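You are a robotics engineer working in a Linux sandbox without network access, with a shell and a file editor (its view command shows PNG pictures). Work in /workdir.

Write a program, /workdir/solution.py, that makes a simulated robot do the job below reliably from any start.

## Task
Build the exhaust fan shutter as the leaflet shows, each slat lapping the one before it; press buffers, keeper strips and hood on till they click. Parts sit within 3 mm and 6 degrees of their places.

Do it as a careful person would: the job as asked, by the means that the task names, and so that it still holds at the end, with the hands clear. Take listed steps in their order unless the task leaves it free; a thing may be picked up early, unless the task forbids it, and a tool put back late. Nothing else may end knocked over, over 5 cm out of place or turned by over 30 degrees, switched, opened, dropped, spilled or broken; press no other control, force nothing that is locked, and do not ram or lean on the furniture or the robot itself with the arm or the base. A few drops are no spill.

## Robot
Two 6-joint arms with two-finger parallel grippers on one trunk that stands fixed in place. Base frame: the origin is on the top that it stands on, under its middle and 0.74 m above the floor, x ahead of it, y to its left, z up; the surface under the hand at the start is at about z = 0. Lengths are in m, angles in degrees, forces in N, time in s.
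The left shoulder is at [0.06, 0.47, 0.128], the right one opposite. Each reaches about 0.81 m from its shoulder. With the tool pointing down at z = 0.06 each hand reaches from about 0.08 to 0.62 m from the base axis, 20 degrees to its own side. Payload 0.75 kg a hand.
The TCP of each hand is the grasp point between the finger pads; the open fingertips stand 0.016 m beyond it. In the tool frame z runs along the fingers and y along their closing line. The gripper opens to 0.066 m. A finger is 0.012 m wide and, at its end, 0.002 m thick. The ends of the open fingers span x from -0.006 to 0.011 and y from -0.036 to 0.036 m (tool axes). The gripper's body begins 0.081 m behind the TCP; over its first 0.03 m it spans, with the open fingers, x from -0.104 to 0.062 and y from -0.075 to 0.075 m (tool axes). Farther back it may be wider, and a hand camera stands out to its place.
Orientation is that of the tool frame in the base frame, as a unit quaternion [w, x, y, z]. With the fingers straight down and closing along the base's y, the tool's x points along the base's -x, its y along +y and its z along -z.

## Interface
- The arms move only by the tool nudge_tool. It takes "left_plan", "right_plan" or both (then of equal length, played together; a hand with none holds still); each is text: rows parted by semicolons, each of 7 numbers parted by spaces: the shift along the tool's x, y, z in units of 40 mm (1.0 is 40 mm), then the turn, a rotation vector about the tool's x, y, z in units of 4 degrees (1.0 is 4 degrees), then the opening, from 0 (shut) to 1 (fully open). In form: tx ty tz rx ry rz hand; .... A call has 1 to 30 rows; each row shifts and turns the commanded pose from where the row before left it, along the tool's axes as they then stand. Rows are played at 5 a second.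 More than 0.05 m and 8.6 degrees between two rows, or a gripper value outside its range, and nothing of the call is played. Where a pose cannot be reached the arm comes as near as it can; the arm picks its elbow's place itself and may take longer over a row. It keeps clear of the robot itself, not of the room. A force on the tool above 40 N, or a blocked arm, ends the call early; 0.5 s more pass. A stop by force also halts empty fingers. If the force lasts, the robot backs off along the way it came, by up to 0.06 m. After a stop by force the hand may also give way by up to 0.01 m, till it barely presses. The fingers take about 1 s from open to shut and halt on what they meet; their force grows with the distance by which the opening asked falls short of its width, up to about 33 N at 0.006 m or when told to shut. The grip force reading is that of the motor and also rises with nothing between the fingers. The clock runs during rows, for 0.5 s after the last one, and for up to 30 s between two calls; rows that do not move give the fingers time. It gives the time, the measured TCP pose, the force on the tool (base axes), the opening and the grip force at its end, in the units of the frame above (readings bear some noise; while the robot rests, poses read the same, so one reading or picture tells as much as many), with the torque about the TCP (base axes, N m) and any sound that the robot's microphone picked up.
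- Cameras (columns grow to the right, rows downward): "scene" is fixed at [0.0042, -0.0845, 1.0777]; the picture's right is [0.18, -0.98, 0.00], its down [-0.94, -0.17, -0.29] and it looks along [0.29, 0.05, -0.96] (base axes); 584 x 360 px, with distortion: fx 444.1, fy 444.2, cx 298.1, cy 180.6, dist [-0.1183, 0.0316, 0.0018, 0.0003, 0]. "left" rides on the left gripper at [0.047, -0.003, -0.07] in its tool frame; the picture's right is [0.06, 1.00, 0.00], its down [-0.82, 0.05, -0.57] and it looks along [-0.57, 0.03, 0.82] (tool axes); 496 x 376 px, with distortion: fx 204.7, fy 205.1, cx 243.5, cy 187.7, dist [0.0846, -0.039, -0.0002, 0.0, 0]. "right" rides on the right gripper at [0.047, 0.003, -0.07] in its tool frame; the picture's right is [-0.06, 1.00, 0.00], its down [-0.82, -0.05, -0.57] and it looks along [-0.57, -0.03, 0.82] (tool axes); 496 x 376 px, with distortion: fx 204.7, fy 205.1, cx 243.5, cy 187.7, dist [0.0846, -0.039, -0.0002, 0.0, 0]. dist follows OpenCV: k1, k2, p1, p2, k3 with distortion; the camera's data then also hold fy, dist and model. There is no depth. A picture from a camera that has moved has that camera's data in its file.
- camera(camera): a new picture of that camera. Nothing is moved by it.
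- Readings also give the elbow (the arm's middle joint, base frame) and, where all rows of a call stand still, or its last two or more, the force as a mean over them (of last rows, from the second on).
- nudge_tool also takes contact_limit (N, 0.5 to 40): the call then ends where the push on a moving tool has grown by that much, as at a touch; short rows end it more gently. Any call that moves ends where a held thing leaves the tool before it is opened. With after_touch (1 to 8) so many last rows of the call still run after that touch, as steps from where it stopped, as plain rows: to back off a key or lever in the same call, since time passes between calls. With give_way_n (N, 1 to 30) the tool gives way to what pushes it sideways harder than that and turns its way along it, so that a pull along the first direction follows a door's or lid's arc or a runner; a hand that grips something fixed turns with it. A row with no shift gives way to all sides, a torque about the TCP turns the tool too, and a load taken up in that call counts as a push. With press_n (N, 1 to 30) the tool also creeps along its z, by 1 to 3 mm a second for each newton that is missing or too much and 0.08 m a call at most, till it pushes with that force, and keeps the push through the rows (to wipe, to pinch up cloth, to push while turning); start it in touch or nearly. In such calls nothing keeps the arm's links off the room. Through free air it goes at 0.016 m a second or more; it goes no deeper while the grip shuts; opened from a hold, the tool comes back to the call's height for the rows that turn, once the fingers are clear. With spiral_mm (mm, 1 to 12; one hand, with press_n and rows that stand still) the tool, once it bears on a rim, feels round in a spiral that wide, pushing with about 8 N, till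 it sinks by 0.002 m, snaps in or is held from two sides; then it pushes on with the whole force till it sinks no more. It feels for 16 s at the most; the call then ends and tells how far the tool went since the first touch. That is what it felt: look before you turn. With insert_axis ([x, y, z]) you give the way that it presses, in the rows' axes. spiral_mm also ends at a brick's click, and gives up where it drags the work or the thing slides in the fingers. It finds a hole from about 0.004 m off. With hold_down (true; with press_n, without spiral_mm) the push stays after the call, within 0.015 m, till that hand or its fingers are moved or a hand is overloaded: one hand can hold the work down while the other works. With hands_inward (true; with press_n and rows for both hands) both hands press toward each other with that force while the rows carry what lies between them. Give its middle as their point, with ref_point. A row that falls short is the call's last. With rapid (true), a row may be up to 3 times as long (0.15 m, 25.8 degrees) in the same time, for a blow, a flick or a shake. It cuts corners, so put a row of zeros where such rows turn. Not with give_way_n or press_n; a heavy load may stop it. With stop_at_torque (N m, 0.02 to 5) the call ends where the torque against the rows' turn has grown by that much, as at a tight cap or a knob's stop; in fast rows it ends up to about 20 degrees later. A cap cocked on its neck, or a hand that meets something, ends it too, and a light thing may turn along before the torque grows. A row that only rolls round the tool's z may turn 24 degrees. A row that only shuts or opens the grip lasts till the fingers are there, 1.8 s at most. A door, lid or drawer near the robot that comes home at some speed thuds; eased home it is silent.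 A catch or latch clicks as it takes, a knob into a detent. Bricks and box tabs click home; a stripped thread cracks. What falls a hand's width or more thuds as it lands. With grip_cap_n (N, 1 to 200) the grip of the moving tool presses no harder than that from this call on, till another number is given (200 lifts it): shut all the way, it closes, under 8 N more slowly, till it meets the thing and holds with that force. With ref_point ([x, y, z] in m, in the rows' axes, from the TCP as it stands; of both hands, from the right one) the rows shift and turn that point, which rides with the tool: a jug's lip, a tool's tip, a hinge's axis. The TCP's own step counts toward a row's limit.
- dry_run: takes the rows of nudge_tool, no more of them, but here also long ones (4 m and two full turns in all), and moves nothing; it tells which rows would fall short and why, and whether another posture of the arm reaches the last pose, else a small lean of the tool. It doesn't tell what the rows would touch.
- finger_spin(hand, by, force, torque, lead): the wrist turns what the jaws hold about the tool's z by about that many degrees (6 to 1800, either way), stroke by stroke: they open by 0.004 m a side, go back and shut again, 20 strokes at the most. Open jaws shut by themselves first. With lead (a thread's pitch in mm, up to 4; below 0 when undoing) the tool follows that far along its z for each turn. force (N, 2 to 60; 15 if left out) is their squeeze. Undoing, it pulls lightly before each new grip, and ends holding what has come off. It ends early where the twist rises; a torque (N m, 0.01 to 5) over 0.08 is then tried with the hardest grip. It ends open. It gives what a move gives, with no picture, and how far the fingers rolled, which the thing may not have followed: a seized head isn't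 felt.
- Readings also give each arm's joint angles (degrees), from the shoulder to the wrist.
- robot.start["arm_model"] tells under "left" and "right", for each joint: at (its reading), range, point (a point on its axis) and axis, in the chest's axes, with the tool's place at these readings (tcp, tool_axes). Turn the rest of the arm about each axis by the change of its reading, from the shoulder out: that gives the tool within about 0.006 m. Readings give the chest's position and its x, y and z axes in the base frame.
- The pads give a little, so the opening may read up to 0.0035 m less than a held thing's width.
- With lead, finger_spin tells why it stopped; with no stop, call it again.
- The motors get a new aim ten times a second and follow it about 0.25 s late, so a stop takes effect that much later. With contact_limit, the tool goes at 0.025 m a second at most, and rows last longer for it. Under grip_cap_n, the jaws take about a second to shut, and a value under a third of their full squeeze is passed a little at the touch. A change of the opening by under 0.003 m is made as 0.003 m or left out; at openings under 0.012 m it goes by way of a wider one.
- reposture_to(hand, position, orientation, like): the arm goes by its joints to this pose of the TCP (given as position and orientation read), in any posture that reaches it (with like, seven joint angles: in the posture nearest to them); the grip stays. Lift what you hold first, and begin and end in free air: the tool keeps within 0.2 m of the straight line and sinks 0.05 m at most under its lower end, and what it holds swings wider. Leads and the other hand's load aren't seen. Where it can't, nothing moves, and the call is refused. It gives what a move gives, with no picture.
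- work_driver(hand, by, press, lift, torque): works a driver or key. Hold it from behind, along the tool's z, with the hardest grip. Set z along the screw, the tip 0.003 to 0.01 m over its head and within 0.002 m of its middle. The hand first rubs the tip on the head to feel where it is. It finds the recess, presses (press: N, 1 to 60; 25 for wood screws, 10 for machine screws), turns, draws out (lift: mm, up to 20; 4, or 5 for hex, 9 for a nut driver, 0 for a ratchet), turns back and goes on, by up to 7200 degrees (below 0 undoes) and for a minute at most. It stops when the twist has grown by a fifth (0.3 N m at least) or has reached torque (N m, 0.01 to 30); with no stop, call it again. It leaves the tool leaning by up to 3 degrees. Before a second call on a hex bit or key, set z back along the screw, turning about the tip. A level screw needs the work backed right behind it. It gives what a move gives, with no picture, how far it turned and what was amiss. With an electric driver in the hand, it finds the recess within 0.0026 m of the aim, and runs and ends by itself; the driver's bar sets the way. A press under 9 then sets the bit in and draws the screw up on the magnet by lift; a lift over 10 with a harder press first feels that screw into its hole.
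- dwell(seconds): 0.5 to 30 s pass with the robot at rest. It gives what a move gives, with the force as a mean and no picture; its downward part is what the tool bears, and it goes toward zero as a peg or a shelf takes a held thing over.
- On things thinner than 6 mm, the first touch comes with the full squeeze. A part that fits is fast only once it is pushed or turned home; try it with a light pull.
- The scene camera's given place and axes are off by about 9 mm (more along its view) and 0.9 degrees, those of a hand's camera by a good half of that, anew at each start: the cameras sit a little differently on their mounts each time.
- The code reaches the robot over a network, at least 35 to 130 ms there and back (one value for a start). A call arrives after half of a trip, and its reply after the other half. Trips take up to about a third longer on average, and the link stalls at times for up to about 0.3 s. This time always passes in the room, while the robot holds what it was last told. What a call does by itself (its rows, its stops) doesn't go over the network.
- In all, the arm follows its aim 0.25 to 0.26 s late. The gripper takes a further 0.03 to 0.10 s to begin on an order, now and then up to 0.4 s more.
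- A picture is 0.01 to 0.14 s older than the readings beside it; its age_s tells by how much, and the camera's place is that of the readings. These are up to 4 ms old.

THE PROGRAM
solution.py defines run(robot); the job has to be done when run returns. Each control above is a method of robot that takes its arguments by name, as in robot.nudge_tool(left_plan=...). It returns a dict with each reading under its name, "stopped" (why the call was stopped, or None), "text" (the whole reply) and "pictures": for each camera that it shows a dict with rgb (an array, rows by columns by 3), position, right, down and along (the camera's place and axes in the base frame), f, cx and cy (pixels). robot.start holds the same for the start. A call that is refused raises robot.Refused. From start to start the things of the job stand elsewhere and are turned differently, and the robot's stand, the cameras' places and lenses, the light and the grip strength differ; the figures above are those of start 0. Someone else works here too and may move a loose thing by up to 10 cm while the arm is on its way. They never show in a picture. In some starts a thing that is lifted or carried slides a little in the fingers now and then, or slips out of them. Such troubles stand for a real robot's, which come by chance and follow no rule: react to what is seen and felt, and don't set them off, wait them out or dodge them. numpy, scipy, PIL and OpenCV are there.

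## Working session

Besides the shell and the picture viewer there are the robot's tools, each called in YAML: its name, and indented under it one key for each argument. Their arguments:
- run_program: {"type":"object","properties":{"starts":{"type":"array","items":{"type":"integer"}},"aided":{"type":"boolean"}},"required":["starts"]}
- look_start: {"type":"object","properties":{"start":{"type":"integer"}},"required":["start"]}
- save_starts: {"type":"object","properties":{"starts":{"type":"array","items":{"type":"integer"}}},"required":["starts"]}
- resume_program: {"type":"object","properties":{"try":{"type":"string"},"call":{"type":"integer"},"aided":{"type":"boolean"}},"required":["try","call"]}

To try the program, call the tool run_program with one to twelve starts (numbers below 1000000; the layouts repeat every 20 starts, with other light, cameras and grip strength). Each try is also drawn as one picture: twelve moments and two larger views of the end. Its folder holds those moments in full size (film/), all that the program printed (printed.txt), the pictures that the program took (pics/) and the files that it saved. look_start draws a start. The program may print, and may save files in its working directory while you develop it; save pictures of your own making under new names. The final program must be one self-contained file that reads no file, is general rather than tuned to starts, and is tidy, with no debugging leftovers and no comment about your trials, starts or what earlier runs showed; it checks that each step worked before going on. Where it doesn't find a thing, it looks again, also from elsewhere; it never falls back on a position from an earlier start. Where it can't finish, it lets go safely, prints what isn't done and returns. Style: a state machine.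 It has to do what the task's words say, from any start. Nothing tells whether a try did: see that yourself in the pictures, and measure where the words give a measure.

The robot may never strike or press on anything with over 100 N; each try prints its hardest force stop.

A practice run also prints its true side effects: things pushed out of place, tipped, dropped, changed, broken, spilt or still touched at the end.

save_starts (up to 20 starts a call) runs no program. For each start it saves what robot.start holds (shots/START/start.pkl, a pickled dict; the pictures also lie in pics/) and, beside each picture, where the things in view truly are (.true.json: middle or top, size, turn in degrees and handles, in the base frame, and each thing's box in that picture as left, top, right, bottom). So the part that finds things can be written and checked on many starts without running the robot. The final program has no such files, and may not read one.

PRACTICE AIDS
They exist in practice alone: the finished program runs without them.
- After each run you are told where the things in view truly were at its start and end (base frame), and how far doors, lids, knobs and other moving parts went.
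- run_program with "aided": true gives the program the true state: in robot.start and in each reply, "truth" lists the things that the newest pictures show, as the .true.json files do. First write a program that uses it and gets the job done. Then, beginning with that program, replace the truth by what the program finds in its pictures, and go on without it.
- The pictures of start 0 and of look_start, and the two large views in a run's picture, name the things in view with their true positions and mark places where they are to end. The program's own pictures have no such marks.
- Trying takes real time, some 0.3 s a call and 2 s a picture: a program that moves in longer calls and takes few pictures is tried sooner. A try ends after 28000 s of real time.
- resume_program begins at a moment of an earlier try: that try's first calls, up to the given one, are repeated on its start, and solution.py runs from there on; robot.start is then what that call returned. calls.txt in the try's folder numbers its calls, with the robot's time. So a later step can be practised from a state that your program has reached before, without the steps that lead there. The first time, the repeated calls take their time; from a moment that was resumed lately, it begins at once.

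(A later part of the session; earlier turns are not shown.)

```bash
cd /workdir && ls && wc -l src/*.py && cat harness.py && cat rs.py && cat ed.py && cat lg.py && cat sh.py
```

```text
__pycache__
cal_frame.py
dev.py
e1.py
ed.py
exp1.py
exp2.py
exp3.py
fits.pkl
gather.py
grab.py
harness.py
lg.py
lib0.py
models.py
off.py
old
p1.py
p2.py
p3.py
p4.py
pics
plot.py
rs.py
runs
sh.py
shots
solution.py
src
start0
store
t1.py
t10.py
t11.py
t12.py
t13.py
t14.py
t15.py
t16.py
t17.py
t18.py
t19.py
t2.py
t20.py
t21.py
t22.py
t23.py
t3.py
t4.py
t5.py
t6.py
t7.py
t8.py
t9.py
v
vis0.py
    99 src/body.py
    80 src/geom.py
   238 src/hand.py
   505 src/job.py
    53 src/kin.py
   116 src/parts.py
   260 src/plan.py
   176 src/scene.py
   107 src/seek.py
   101 src/shape.py
   207 src/view.py
    82 src/world.py
  2024 total
"""Dev harness: logs, overlays and checkpoints for the Job."""
import sys,os,pickle,time,hashlib,io,traceback
sys.path.insert(0,'/workdir')
from src.job import *
import src.job as J
from dev import draw,U
np.set_printoptions(linewidth=200,suppress=True,precision=2)
KINDS=dict(FRAME=FRAME,SCREEN=SCREEN,BUFFER=BUFFER,SLAT=SLAT,KEEPER=KEEPER,HOOD=HOOD)
os.makedirs('/workdir/store',exist_ok=True)
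class Tap:
    def __init__(s,robot,n=0): s.r=robot; s.start=robot.start; s.Refused=robot.Refused; s.n=n; s.truth=robot.start.get('truth'); s.t=robot.start.get('t')
    def __getattr__(s,name):
        def f(**k):
            s.n+=1; out=getattr(s.r,name)(**k); s.truth=out.get('truth') or s.truth; s.t=out.get('t',s.t)
            if name=='nudge_tool': S.moves.append((s.n,k,{a:b for a,b in out.items() if a not in('pictures','truth')}))
            odd=[l for l in out['text'].split('\n') if l and not l.startswith(('left','right','t:','chest','camera','stops so far'))]
            if (odd or out.get('stopped')) and name!='camera': say('    !',out.get('stopped'),' | '.join(odd)[:400])
            return out
        return f
def revive(cls,d,gain):
    v=cls.__new__(cls); v.__dict__.update(d); v.maps={}; v.image=cv2.GaussianBlur((v.rgb*gain).astype(np.float32),(0,0),0.6); return v
class P(pickle.Pickler):
    def persistent_id(s,o):
        if isinstance(o,Tap): return 'robot'
        if isinstance(o,Kind): return [k for k in KINDS if KINDS[k] is o][0]
        if isinstance(o,np.ndarray) and o.dtype==np.uint8 and o.size>50000:
            f='/workdir/store/'+hashlib.md5(o.tobytes()).hexdigest()+'.png'
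            if not os.path.exists(f): cv2.imwrite(f,o)
            return f
    def reducer_override(s,o):
        if isinstance(o,View): return revive,(View,{k:v for k,v in o.__dict__.items() if k not in('image','maps')},o.stance.body.gain)
        return NotImplemented
def dump(o,f):
    import gzip
    with gzip.open(f,'wb',1) as g: P(g).dump(o)
def load(f,robot=None):
    import gzip
    class Q(pickle.Unpickler):
        def persistent_load(s,i): return robot if i=='robot' else KINDS[i] if i in KINDS else cv2.imread(i,-1)
    return Q(gzip.open(f,'rb')).load()
S=SimpleNamespace(moves=[],tap=None,log=None,k=0,stop=None,t0=time.time())
class Stop(BaseException): pass
def say(*w):
    line=' '.join('%.3g'%x if isinstance(x,(float,np.floating)) else str(x).replace('\n','') for x in w)
    print(S.tap.n if S.tap else '',line,file=S.log or sys.stdout,flush=True)
def out(*w):
    w=list(w)
    if w[0]=='STATE':
        job=w[2]; say('STATE',w[1],job.kind.name,len(job.scene.seated),'t=%s real=%d'%(S.tap.t,time.time()-S.t0))
        dump((job,w[1]),'ck/%04d_%s.pkl'%(S.tap.n,w[1]))
        if S.stop and S.stop(job,w[1]): raise Stop
        return
    if w[0]=='TRACE':
        if not isinstance(w[1],Trouble): print(traceback.format_exc(limit=-3)); say(traceback.format_exc())
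        return
    vs=[i for i,x in enumerate(w) if isinstance(x,View)]
    if vs:
        i=vs[0]; v=w[i]; rest=w[i+1:]; w=w[:i]; items=[]
        if rest:
            kind,fit=rest[:2]
            if fit is None: w.append('no fit')
            else:
                w.append('W%.2f m%.2f w%.2f c%.2f s%.1f n%d'%(worth(fit),fit.match,fit.weakest,fit.colour,fit.strain,fit.count)); items=[(kind.shape,fit.T)]
                if len(rest)>2: w.append(np.round(both(v.camera[:3,:3])@gap(fit.T,rest[2])*U,1))
        if S.tap:
            S.k+=1; cv2.imwrite('dbg/%04d_%d_%s.jpg'%(S.tap.n,S.k,w[0].strip()),draw(v,items,2)[:,:,::-1])
            dump((v,rest),'dbg/%04d_%d_%s.pkl'%(S.tap.n,S.k,w[0].strip()))
    say(*w)
note.out=out
def go(robot,resume=None,stop=None,tweak=None,only=None):
    if only:
        SEATS[:]=[SEATS[i] for i in only]; old=Scene.is_loose
        Scene.is_loose=lambda s,l: old(s,l) and not(l.kind is HOOD and l.point[1]>0.2)
    for d in('ck','dbg'): os.makedirs(d,exist_ok=True)
    S.log=open('detail.txt','w'); S.stop=stop; S.t0=time.time()
    if isinstance(resume,(list,tuple)):
        def far(f):
            job,_=load('/workdir/runs/'+f); st=robot.start; d=0
            for h in job.hands:
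                if h.side+'_position' in st: d+=np.abs(np.array(st[h.side+'_position'])-h.reply[h.side+'_position']).sum()*(h is job.hand)
                elif h.side in st.get('pictures',{}): d+=np.abs(np.array(st['pictures'][h.side]['position'])-(h.read_pose(h.reply)@h.told_mount)[:3,3]).sum()
            return d
        resume=min(resume,key=far); print('resumed',resume)
    S.tap=Tap(robot,int(os.path.basename(resume)[:4]) if resume else 0)
    J.print=lambda *w:(print(S.tap.n,*w),say('PRINT',*w))
    job,state=load('/workdir/runs/'+resume,S.tap) if resume else (Job(S.tap),'begin')
    if tweak: state=tweak(job,state) or state
    try: job.run(state)
    except Stop: pass
    except Exception: traceback.print_exc(limit=-3,file=sys.stdout); say(traceback.format_exc())
    pickle.dump(S.moves,open('moves.pkl','wb'))
    print('end: seated',len(job.scene.seated),'calls',S.tap.n,'t',S.tap.t,'real',int(time.time()-S.t0),'cpu',int(time.process_time()),'MB',__import__('resource').getrusage(0).ru_maxrss//1024)
import sys,glob
import os; ONLY=os.environ.get('ONLY'); stop=sys.argv[1]; L=[]
for a in sys.argv[2:]:
    run,n=a.split(':'); f=sorted(glob.glob(f'/workdir/runs/{run}/ck/{n}*.pkl'))[0]; L.append(f.split('runs/')[1])
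open('/workdir/solution.py','w').write(f'''import sys; sys.path.insert(0,'/workdir')
import harness as H
def run(robot):
    H.go(robot, resume={L or None!r}, only={ONLY}, stop=lambda job,state: {stop})
'''); print(L)
def sub(f,a,b,n=1):
    f='/workdir/src/'+f+'.py' if '.' not in f else f
    s=open(f).read(); assert s.count(a)>=1,(f,a); assert n==0 or s.count(a)==n,(f,a,s.count(a)); open(f,'w').write(s.replace(a,b))
def span(f,a,b,new):
    f='/workdir/src/'+f+'.py'; s=open(f).read(); i=s.index(a); j=s.index(b,i+1); open(f,'w').write(s[:i]+new+s[j:])
import sys,re,glob
# lg.py RUN START FROM TO [exclude regex]
f=glob.glob(f'/workdir/runs/{sys.argv[1]}_start{sys.argv[2]}/detail.txt')[0]; a,b=int(sys.argv[3]),int(sys.argv[4]); ex=re.compile(sys.argv[5] if len(sys.argv)>5 else 'vantage|lower')
for l in open(f):
    m=re.match(r'(\d+) ',l)
    if (not m or a<=int(m[1])<=b) and not ex.search(l): print(re.sub(r' +',' ',l.rstrip())[:190])
import sys,glob,cv2,numpy as np
from dev import sheet
run=sys.argv[1]; cols=int(sys.argv[2]); sc=float(sys.argv[3])
ims=[]
for p in sys.argv[4:]:
    for f in sorted(glob.glob(f'/workdir/runs/{run}*/{p}*.jpg')+glob.glob(f'/workdir/runs/{run}*/{p}*.png')+glob.glob(f'/workdir/runs/{run}*/dbg/{p}*.jpg')):
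        im=cv2.imread(f)[:,:,::-1]; im=cv2.resize(im,None,fx=sc,fy=sc,interpolation=cv2.INTER_AREA if sc<1 else cv2.INTER_CUBIC).copy()
        cv2.putText(im,f.split('/')[-1][:-4],(3,14),0,0.5,(255,255,0),1,cv2.LINE_AA); ims.append(im)
sheet(ims,cols); print(len(ims))
```

```bash
cd /workdir && cat src/job.py
```

```text
from src.plan import *

REST = np.array([0.24, 0.34, 0.17])
SURVEY = np.array([(0.19, 0.1, 0.25), (0.33, 0.1, 0.25), (0.42, 0.29, 0.25), (0.28, 0.29, 0.25), (0.15, 0.29, 0.25)])
# The ways in which a part may have slid between the pads.
SLIDES = [placed(x, 0, z, turn(Y, pitch)) for x in (0, -5, 5) for z in (0, 4, 8, 12) for pitch in (0, -4, 4, -8, 8)]
PRESS_LIMIT = {BUFFER: 26, KEEPER: 35, HOOD: 34}
MOST_POKES = 3
MOST_SETBACKS = 10
MOST_SET_DOWNS = 6


class Job:
    """The state machine. Each state does one step, checks it, and returns the next state."""

    def __init__(self, robot):
        self.hands = [Hand(robot, side) for side in ("left", "right")]
        self.world = World(self.hands)
        self.scene = Scene(self.world)
        self.plan = Planner(self.scene, self.hands)
        self.hand = self.hands[1]  # the hand at work; the other one rests
        self.kind = FRAME  # what is being handled
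        self.part, self.held, self.target = None, None, None  # its place, its pose in the tool, its seat in the frame
        self.released = False  # whether it has been let go on its seat
        self.views, self.visited, self.hint = [], [], None
        self.surveys = self.misses = self.setbacks = self.set_downs = self.pokes = 0

    def run(self, state="begin"):
        while state != "done":
            note("STATE", state, self)  #DEV
            try:
                state = getattr(self, state)()
            except (Trouble, ValueError) as trouble:
                print(f"{self.kind.name}, {state}: {trouble}")
                note("TRACE", trouble)  #DEV
                self.setbacks += 1
                state = "done" if state == "give_up" else "recover" if self.setbacks <= MOST_SETBACKS else "give_up"

    @property
    def seat(self):
        return SEATS[len(self.scene.seated)]

    @property
    def clicked(self):
        return len(self.kind.pegs) > 0 and sum(hand.clicks for hand in self.hands) > 0

    # ---- moving and looking

    def other(self, hand):
        return self.hands[1 - self.hands.index(hand)]

    def travel(self, hand, T):
        load = apply(self.held, self.kind.corners) if hand is self.hand and self.held is not None else np.zeros((0, 3))
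        try:
            hand.follow(self.plan.route(hand, T, load))
        except Trouble:
            self.plan.failed.append(T)
            raise

    def rest(self, hand):
        self.travel(hand, pose(DOWN, REST * hand.mirror))

    def use(self, hand):
        if self.hand is not hand:
            self.rest(self.hand)
        self.hand = hand

    def look_at(self, hand, corners, azimuth, dip=22):
        self.use(hand)
        hand.opening = FULL_OPENING
        self.travel(hand, self.plan.vantage(hand, corners, azimuth, dip))
        view = hand.look()
        self.scene.chart(view)
        return view

    def goals(self):
        """The poses, each with a cost, to which the thing in hand is to go."""
        if self.kind is FRAME:
            return self.plan.frame_sites()
        return [(0, self.scene.frame.T @ self.seat.release @ twin) for twin in self.kind.twins]

    def remember(self, P):
        """Notes that the part is likely to be found at about P."""
        point = apply(P, self.kind.middle)
        self.hint = SimpleNamespace(kind=self.kind, score=1, point=np.r_[point[:2], 0.012], yaw=heading(P))

    # ---- finding

    def begin(self):
        self.rest(self.other(self.hand))
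        return "survey"

    def survey(self):
        self.views, self.visited = [], []
        swing = turn(Z, (0, 50, -50)[self.surveys % 3])
        self.surveys += 1
        for hand in (self.hand, self.other(self.hand)):
            self.use(hand)
            hand.opening = FULL_OPENING
            for point in SURVEY:
                T = pose(swing @ DOWN, point * hand.mirror)
                if self.plan.effort(hand, T, FULL_OPENING) < 3:
                    self.travel(hand, T)
                    self.views.append(hand.look())
        self.scene.chart_anew(self.views)
        return "find"

    def leads(self):
        found = [lead for view in self.views for lead in leads(view, self.kind) if self.scene.is_loose(lead)]
        spent = [lead.point for lead in self.visited if lead.kind is self.kind]
        kept = []
        for lead in sorted(found, key=lambda lead: -lead.score):
            if all(np.linalg.norm(lead.point[:2] - point[:2]) > 0.022 for point in spent + [other.point for other in kept]):
                kept.append(lead)
        note("  leads", [(round(float(lead.score), 2), lead.point[:2].round(3).tolist()) for lead in kept[:7]])  #DEV
        return kept[:3 + 2 * self.misses]

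    def find(self):
        if self.scene.frame_lost:
            self.kind, self.hint, self.scene.frame, self.scene.frame_misses = FRAME, None, None, 0
            return "survey"
        for lead in [self.hint] * bool(self.hint) + self.leads():
            self.visited.append(lead)
            self.hint = None
            self.part = self.examine(lead)
            if self.part:
                for view in self.views:
                    view.hide_round(apply(inv(view.camera) @ self.part.T, self.kind.outline(3 * MM)))
                self.misses = 0
                return "calibrate" if self.kind is FRAME else self.judge(inv(self.scene.frame.T) @ self.part.T) or "pick"
        self.views, self.misses = [], self.misses + 1
        raise Trouble("not found")

    def examine(self, lead):
        """Looks at a lead from two or three sides. Returns the place of the part, if it is one."""
        kind, sights, lax = lead.kind, [], 1 + min(self.misses, 2)
        hand = min(self.hands, key=lambda hand: np.linalg.norm(lead.point - hand.shoulder))
        along = wrap(2 * lead.yaw) / 2
        for azimuth, dip in ((along - 90 * np.sign(along + 0.1), 22), (along, 22), (along + 20, 45), (along + 160, 45)):
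            outline = apply(pose(turn(Z, lead.yaw), lead.point), (kind.outline(0.012) - kind.middle) * (1, 1, 0.7))
            view = self.look_at(hand, outline, azimuth, dip)
            near = [other for other in leads(view, kind, lead.point) if self.scene.is_loose(other)]
            if near:
                seen = min(near, key=lambda other: np.linalg.norm(other.point - lead.point) - 0.1 * other.score)
                if not sights or np.linalg.norm(seen.point - lead.point) > 0.025:
                    sights, yaw = [], seen.yaw
                lead = seen
            elif self.scene.near_frame(kind, lead.point):
                yaw = lead.yaw
            else:
                return None
            blockers = self.scene.blockers(view, kind)
            fits = [max((try_rest(self.world, view, kind, *way, blockers, lax) for way in self.scene.lies(view, lead, turn(Z, yaw) @ R)), key=worth)
                    for R, _ in kind.rests]
            sights.append((view, fits, np.array([merit(view, kind, fit) for fit in fits])))
            scores = np.mean([sight[2] for sight in sights], 0) - [odd for _, odd in kind.rests]
            best = scores.argmax()
            note("  examine", kind.name, lead.score, yaw, (sights[-1][2] * 100).round(), view, kind, fits[best])  #DEV
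            rivals = [score for score, (R, _) in zip(scores, kind.rests) if unlike(kind, R, kind.rests[best][0])]
            clear = scores[best] > max(rivals, default=0) + 0.04
            if len(sights) > 1 and (scores[best] < 0.55 or clear and (scores[best] > 0.8 or len(sights) > 2)):
                break
        if scores[best] < 0.62:
            return None
        sights.sort(key=lambda sight: -sight[2][best])
        T, R = sights[0][0].camera @ sights[0][1][best].T, sights[0][1][best].rest
        if not self.scene.has_room(kind, T):
            return None
        flat = np.linalg.svd((T[:3, :3] @ R.T)[:2, :2])
        place = resting(kind, block_diag(flat[0] @ flat[2], 1) @ R, apply(T, kind.middle), 5, lax)
        self.world.add(sights[0][0], place, sights[0][1][best])
        for view, _, _ in sights[1:]:
            self.scene.sight(view, kind, place, 0.74)
        return self.find_hole(hand, place) if kind is BUFFER else place

    def find_hole(self, hand, place):
        """Tells a buffer's hollow end from its closed one. Returns its place with z toward the closed end."""
        hollow = {}
        for end in (1, -1):
            outward = end * place.T[:3, 2]
            if outward[2] > -0.7:
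                azimuth = np.degrees(np.arctan2(-outward[1], -outward[0])) if outward[2] < 0.7 else heading(hand.T) + 180
                view = self.look_at(hand, apply(place.T, 2 * BUFFER.corners - BUFFER.middle), azimuth, 50 if outward[2] < 0.7 else 15)
                if not self.scene.sight(view, BUFFER, place, 0.5):
                    return None
                hollow[end] = hollowness(view, self.world.expect(view, place)[0], end)
        note("  hollow", hollow, view)  #DEV
        if hollow[1] > hollow.get(-1, 0.25):
            return resting(BUFFER, place.T[:3, :3] @ turn(X, 180), apply(place.T, BUFFER.middle), 1)
        return place

    def calibrate(self):
        """Both hands look at the frame from several sides, which tells each arm's errors."""
        self.scene.frame, views = self.part, []
        for hand in (self.hand, self.other(self.hand)):
            for azimuth in (-50, 50) if self.set_downs or self.scene.seated else (0, -80, 80, -150):
                views.append(self.look_at(hand, apply(self.scene.frame.T, FRAME.corners * (0.8, 0.8, 1)), azimuth * hand.mirror[1]))
                if not self.scene.sight_frame(views[-1]):
                    self.views, self.scene.frame = [], None
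                    raise Trouble("the frame is not where it was")
        self.scene.chart_anew(self.views + views)
        self.part = self.scene.frame
        if self.plan.remoteness(self.part.T) > (3 if self.scene.seated else 1) and self.set_downs < 3:
            if self.plan.remoteness(self.part.T) > self.plan.remoteness(self.plan.frame_sites()[0][1]) + 0.7:
                return "pick"
        self.kind, self.set_downs = self.seat.kind, 0
        return "check" if self.released else "find"

    def next_part(self):
        for hand in self.hands:
            hand.clicks = 0
        self.setbacks = self.set_downs = self.pokes = 0
        self.released, self.hint, self.plan.failed = False, None, []
        if len(self.scene.seated) == len(SEATS):
            self.rest(self.hand)
            return "done"
        self.kind = self.seat.kind
        return "find"

    # ---- handling

    def close_on(self, hand, width):
        hand.grip(0)
        note("  grip", hand.width * 1e3, width * 1e3)  #DEV
        if not width - 7 * MM < hand.width < width + 3 * MM:
            raise Trouble("the fingers did not close on it as they should")

    def see_held(self, view, guesses, doubt):
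        """Finds from a view how the part sits in the fingers."""
        hand, kind = self.hand, self.kind
        if hand.width < 4 * MM:
            raise Trouble("it has left the fingers")
        into, riders = inv(hand.mount), self.scene.riders if kind is FRAME else []
        if kind is BUFFER:
            # One picture tells too little about so small a thing: it is taken to sit as before, unless it has plainly slid.
            doubt = np.diag(np.r_[0.5 * MM, 0.3 * MM, 0.7 * MM, np.radians([0.4, 1.5, 0.4])] ** 2)
        cov = both(into[:3, :3]) @ doubt @ both(into[:3, :3].T)
        fit = max((view.fit(kind.shape, into @ guess, cov, riders, 0.72) for guess in guesses), key=worth)
        note("  held", view, kind, fit, into @ guesses[0])  #DEV
        if worth(fit) < 0.85:
            slid = max((view.refine(kind.shape, into @ slide @ guesses[0], cov, riders, np.zeros(6)) for slide in SLIDES), key=worth)
            slid = slid and view.fit(kind.shape, slid.T, cov, riders)
            if worth(slid) < 0.7:
                slid = max(slid, view.fit(kind.shape, into @ guesses[0], 9 * cov, riders, 0.72), key=worth)
            if worth(slid) > worth(fit) + 0.06:
                fit = slid
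                note("  slid", view, kind, fit, into @ guesses[0])  #DEV
        if worth(fit) < 0.6:
            raise Trouble("it does not sit in the fingers as it should")
        self.held = hand.mount @ fit.T

    def pick(self):
        kind, part = self.kind, self.part
        self.remember(part.T)
        hand, grasp, spare = self.plan.pick(kind, part.T, self.goals())
        self.use(hand)
        hand.opening = FULL_OPENING
        T, width, up = grasp.at(part.T)
        above = pose(p=up * (np.ptp(kind.corners @ part.T[:3, :3].T @ up) + 2 * MM))
        self.plan.failed.append(T)
        self.travel(hand, raised(above @ T, 0.02))
        if not self.scene.sight(hand.look(), kind, part, 0.6):
            self.views, self.hint = [], None
            raise Trouble("it is not where it was")
        T, width, up = grasp.at(part.T)
        hand.opening = min(width + spare, FULL_OPENING)
        hand.move(above @ T, step=0.012)
        hand.settle(above @ T, FINGERTIPS, (1, 2), 3)
        short = hand.lower(T, FINGERTIPS, 1, 4 * MM, up)
        if short > min(grasp.handle.clear + grasp.handle.bite, 8 * MM):
            raise Trouble("something is in the fingers' way")
        if short > 0.7 * MM:
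            hand.relax()
        lying = inv(hand.T) @ part.T
        lying[1, 3] = (inv(T) @ part.T)[1, 3]
        self.close_on(hand, width)
        self.held, self.pokes = squared(kind, lying), 0
        hand.move(raised(hand.T, 0.055), step=0.012)
        self.see_held(hand.look(), [self.held, lying], spread(1.5, 2, 3, 2) if kind is not FRAME else spread(3, 6, 3, 2))
        self.plan.failed.pop()
        return "route"

    def route(self):
        cost, goal = self.plan.delivery(self.hand, self.kind, self.held, self.hand.width, self.goals())
        detour = self.plan.detour(self.kind, self.held)
        note("  route", cost, detour)  #DEV
        if self.kind is FRAME:
            self.target = goal if cost < detour else None
            return "set_down"
        if cost > detour:
            return "hand_over" if self.kind is not BUFFER and slant(self.held) > 60 else "set_down"
        self.target = inv(self.scene.frame.T) @ goal
        return "insert"

    def let_go(self, spare, bearing=0):
        hand = self.hand
        self.remember(hand.T @ self.held)
        hand.relax(bearing)
        self.held = None
        hand.grip(hand.width + PAD_GIVE + spare)
        hand.back_off(0.03)

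    def park(self):
        """Sets the thing in hand down: the frame at its site, a part on bare ground."""
        hand, kind = self.hand, self.kind
        if kind is FRAME:
            T = (self.part.T if self.target is None else self.target) @ inv(squared(kind, self.held))
            self.scene.frame = None
        else:
            helper = hand if slant(self.held) > 40 or self.setbacks else self.other(hand)
            T = self.plan.parking(hand, kind, self.held, hand.width, helper)
        self.travel(hand, raised(T, 0.03))
        hand.move(raised(T, 0.012), step=0.008)
        hand.lower(raised(T, -5 * MM), FINGERTIPS, 2, 2.5 * MM)
        hand.move(raised(hand.T, 0.6 * MM), step=0.008, free=False)
        self.let_go(0.008)

    def set_down(self):
        self.set_downs += 1
        self.park()
        return "find" if self.set_downs <= MOST_SET_DOWNS else "give_up"

    def hand_over(self):
        giver, taker, kind = self.hand, self.other(self.hand), self.kind
        P, G = self.plan.meeting(giver, self.held, taker, kind, self.goals())
        self.travel(giver, P @ inv(self.held))
        self.plan.failed.append(giver.T)
        self.see_held(giver.look(), [self.held], spread(1, 1, 1.5, 1.5))
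        part = Place(giver.T @ self.held, spread(3, 3, 1.5, 1.5))
        width = np.ptp(kind.handles[0].section[:, 1])
        taker.opening = FULL_OPENING
        self.travel(taker, part.T @ G @ pose(p=-0.09 * Z))
        taker.move(part.T @ G @ pose(p=-0.05 * Z), step=0.015)
        view = taker.look()
        reach = giver.width / 2 / MM + 16
        fingers = Shape([box(-16, 18, -reach, reach, -60, 17, "")])
        if not self.scene.sight(view, kind, part, 0.55, [(fingers, inv(view.camera) @ giver.T)]):
            raise Trouble("the other hand does not see it")
        taker.opening = width + 0.016
        taker.move(part.T @ G, step=0.008)
        taker.settle(part.T @ G, FINGERTIPS, (1, 1), 4)
        held = inv(taker.T) @ part.T
        self.close_on(taker, width)
        self.hand, self.held = taker, held
        self.withdraw(giver)
        self.see_held(taker.look(), [self.held], spread(2, 2, 3, 3))
        return "route"

    def withdraw(self, hand):
        hand.grip(hand.width + 0.014)
        hand.back_off(0.07)
        self.rest(hand)

    # ---- building

    def see_both(self, doubt):
        """One picture tells how the part sits in the fingers and where the frame is. Returns how far its ends are off the seat."""
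        view = self.hand.look()
        self.see_held(view, [self.held], doubt)
        if not self.scene.sight_frame(view, [(self.kind.shape, inv(self.hand.mount) @ self.held)]):
            raise Trouble("the frame is not where it was")
        off = apply(inv(self.scene.frame.T) @ self.hand.T @ self.held, self.kind.ends) - apply(self.target, self.kind.ends)
        note("  off", (off * 1e3).round(1).tolist())  #DEV
        return off

    def over_seat(self, height, shift=(0, 0)):
        return self.scene.frame.T @ pose(p=np.r_[shift, height]) @ self.target @ inv(self.held)

    def insert(self):
        hand, kind, hover = self.hand, self.kind, self.kind.entry + 2.5 * MM
        steady, loose = spread(1, 1, 1, 1), spread(1.5, 1.5, 3, 1.5)
        aside = {SCREEN: 0.05, KEEPER: 0.03, HOOD: 0.03}.get(kind, 0) * self.target[:2, 1]
        aside *= -np.sign(aside @ self.target[:2, 3])
        self.travel(hand, min((self.over_seat(kind.entry + 0.03, side * aside) for side in (1, -1, 0)), key=hand.strain))
        self.see_both(loose)
        hand.move(self.over_seat(kind.entry + 0.02), step=0.015)
        for shift in np.array([(0, 0), (0, 0), (0.7, 0.7), (-0.7, -0.7), (0.7, -0.7), (-0.7, 0.7)]) * MM:
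            hand.move(self.over_seat(hover + 0.5 * MM, shift), step=0.008)
            for _ in range(3):
                hand.settle(self.over_seat(hover, shift), apply(self.held, kind.ends), (kind.play / 2, 1), 6)
                off = self.see_both(steady)[:, :2] - shift
                if hand.force[2] > TOUCH - 2:
                    hover += 3 * MM
                elif np.abs(off).max() < 0.7 * kind.play * MM:
                    break
            for height in (kind.entry - 7 * MM, 0) if kind is SCREEN else (0,):
                stride = (3 if kind is SCREEN and not height else 2) * MM
                hand.lower(self.over_seat(height, shift), apply(self.held, kind.ends), kind.play / 2, stride)
                self.scene.touch_frame()
                off = self.see_both(loose)
                highest, widest = (kind.entry - 2.5 * MM, 2.5 * MM) if len(kind.pegs) else (height + 3.5 * MM, 4 * MM)
                if off[:, 2].max() > highest or np.abs(off[:, :2]).max() > widest:
                    break
            else:
                return "release"
            hand.move(raised(hand.T, kind.entry + 2 * MM - height), step=0.004)
        raise Trouble("it does not go in")

    def press(self, limit):
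        """Bears down harder and harder, until a click is heard."""
        hand, force = self.hand, 12
        for _ in range(7):
            hand.push(-force * Z, 6)
            note("      press", force, hand.force, hand.T[:3, 3] * 1e3)  #DEV
            if self.clicked or np.linalg.norm(hand.force) > limit - 2.5:
                break
            force += min(8, limit - np.linalg.norm(hand.force))

    def release(self):
        self.released = True
        if len(self.kind.pegs):
            self.press(PRESS_LIMIT[self.kind])
        self.let_go(3.5 * MM, 5 * bool(len(self.kind.pegs)))
        return "check"

    def check(self):
        """Looks at the part on its seat."""
        kind, T = self.kind, self.seat.T @ inv(self.seat.release) @ self.target
        self.scene.touch_frame()
        for azimuth in (0, 90):
            outline = apply(self.scene.frame.T @ T, kind.outline(0.015))
            view = self.look_at(self.hand, outline, heading(self.hand.T) + 180 + azimuth)
            if self.scene.sight_frame(view, [(kind.shape, inv(view.camera) @ self.scene.frame.T @ T)]):
                frame = self.world.expect(view, self.scene.frame)[0]
                axes = both(view.camera[:3, :3].T)
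                fit = view.fit(kind.shape, frame @ T, axes @ spread(1.5, 1.5, 1, 1) @ axes.T, [(self.scene.assembly, frame)])
                note("  seated", view, kind, fit, frame @ T)  #DEV
                state = self.judge(T if self.clicked else inv(frame) @ fit.T if worth(fit) > 0.6 else None)
                if state:
                    return state
        self.released = self.scene.frame_lost
        raise Trouble("it is not on its seat")

    def judge(self, found):
        """The next state for a part that is found at a pose in the frame's axes. None if it is not on its seat."""
        if found is None:
            return None
        kind = self.kind
        T = min((self.seat.T @ twin for twin in kind.twins), key=lambda T: np.linalg.norm(gap(found, T)[3:]))
        off = apply(found, kind.ends) - apply(T, kind.ends)
        note("  check", (off * 1e3).round(1).tolist(), tilt(inv(T) @ found), self.clicked)  #DEV
        if np.abs(off[:, :2]).max() > 3 * MM or tilt(inv(T) @ found) > 15:
            return None
        if off[:, 2].max() > (kind.entry - 1.5 * MM if len(kind.pegs) else 4.5 * MM):
            return None
        if len(kind.pegs) and not self.clicked:
            self.part, self.target = Place(self.scene.frame.T @ found, spread(1, 1, 1, 1)), T
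            return "press_home" if self.pokes < MOST_POKES else "turn_over" if kind is KEEPER else None
        self.scene.add_seated(kind, T)
        return "next_part"

    def press_home(self):
        """Presses the part with the shut fingertips: in its middle or over one of its pegs, in turn."""
        kind = self.kind
        spots = apply(self.part.T, np.vstack([kind.pegs.mean(0), kind.pegs]))
        self.released, self.pokes = True, self.pokes + 1
        hand, T = self.plan.poke(spots[(self.pokes - 1) % len(spots)], heading(self.part.T))
        self.use(hand)
        hand.opening = 0
        self.travel(hand, raised(T, 0.012))
        hand.settle(raised(T, 5 * MM), FINGERTIPS, (0.7, 2), 4)
        hand.lower(raised(T, -2 * MM), FINGERTIPS, 0.7)
        self.press(min(PRESS_LIMIT[kind] + 3 * self.pokes, 37))
        hand.relax()
        hand.back_off(0.015)
        return "check"

    def turn_over(self):
        """A keeper strip looks the same from both faces but clicks only face up: one that will not click is taken as face down."""
        self.part = Place(self.scene.frame.T @ self.target @ placed(0, 0, 12, turn(X, 180)), spread(1, 1, 1, 1))
        self.released, self.setbacks = False, self.setbacks + 1
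        return "pick" if self.setbacks <= MOST_SETBACKS else "give_up"

    # ---- setbacks

    def recover(self):
        """Backs the hands out of whatever went wrong, and chooses where to go on."""
        hand, other = self.hand, self.other(self.hand)
        hand.relax()
        if np.linalg.norm(other.T[:3, 3] - REST * other.mirror) > 0.03:
            self.withdraw(other)
        if self.held is not None and (hand.width < 4 * MM or self.released or self.clicked):
            self.remember(hand.T @ self.held)
            self.held = None
        if self.held is None and 4 * MM < hand.width > hand.opening + 2 * MM:
            hand.grip(hand.width + 0.005)
        hand.back_off(max(0.01, 0.09 - hand.T[2, 3]))
        if self.held is not None:
            self.target = None if self.kind is FRAME else self.target
            return "route" if self.setbacks % 2 and not self.scene.frame_lost else "set_down"
        if self.kind is not FRAME and (self.released or self.clicked) and not self.scene.frame_lost:
            return "check"
        return "find" if self.views or self.hint else "survey"

    def give_up(self):
        print("Not done: " + ", ".join(seat.kind.name for seat in SEATS[len(self.scene.seated):]))
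        self.recover()
        if self.held is not None:
            self.park()
        self.rest(self.hand)
        return "done"


def run(robot):
    Job(robot).run()
```

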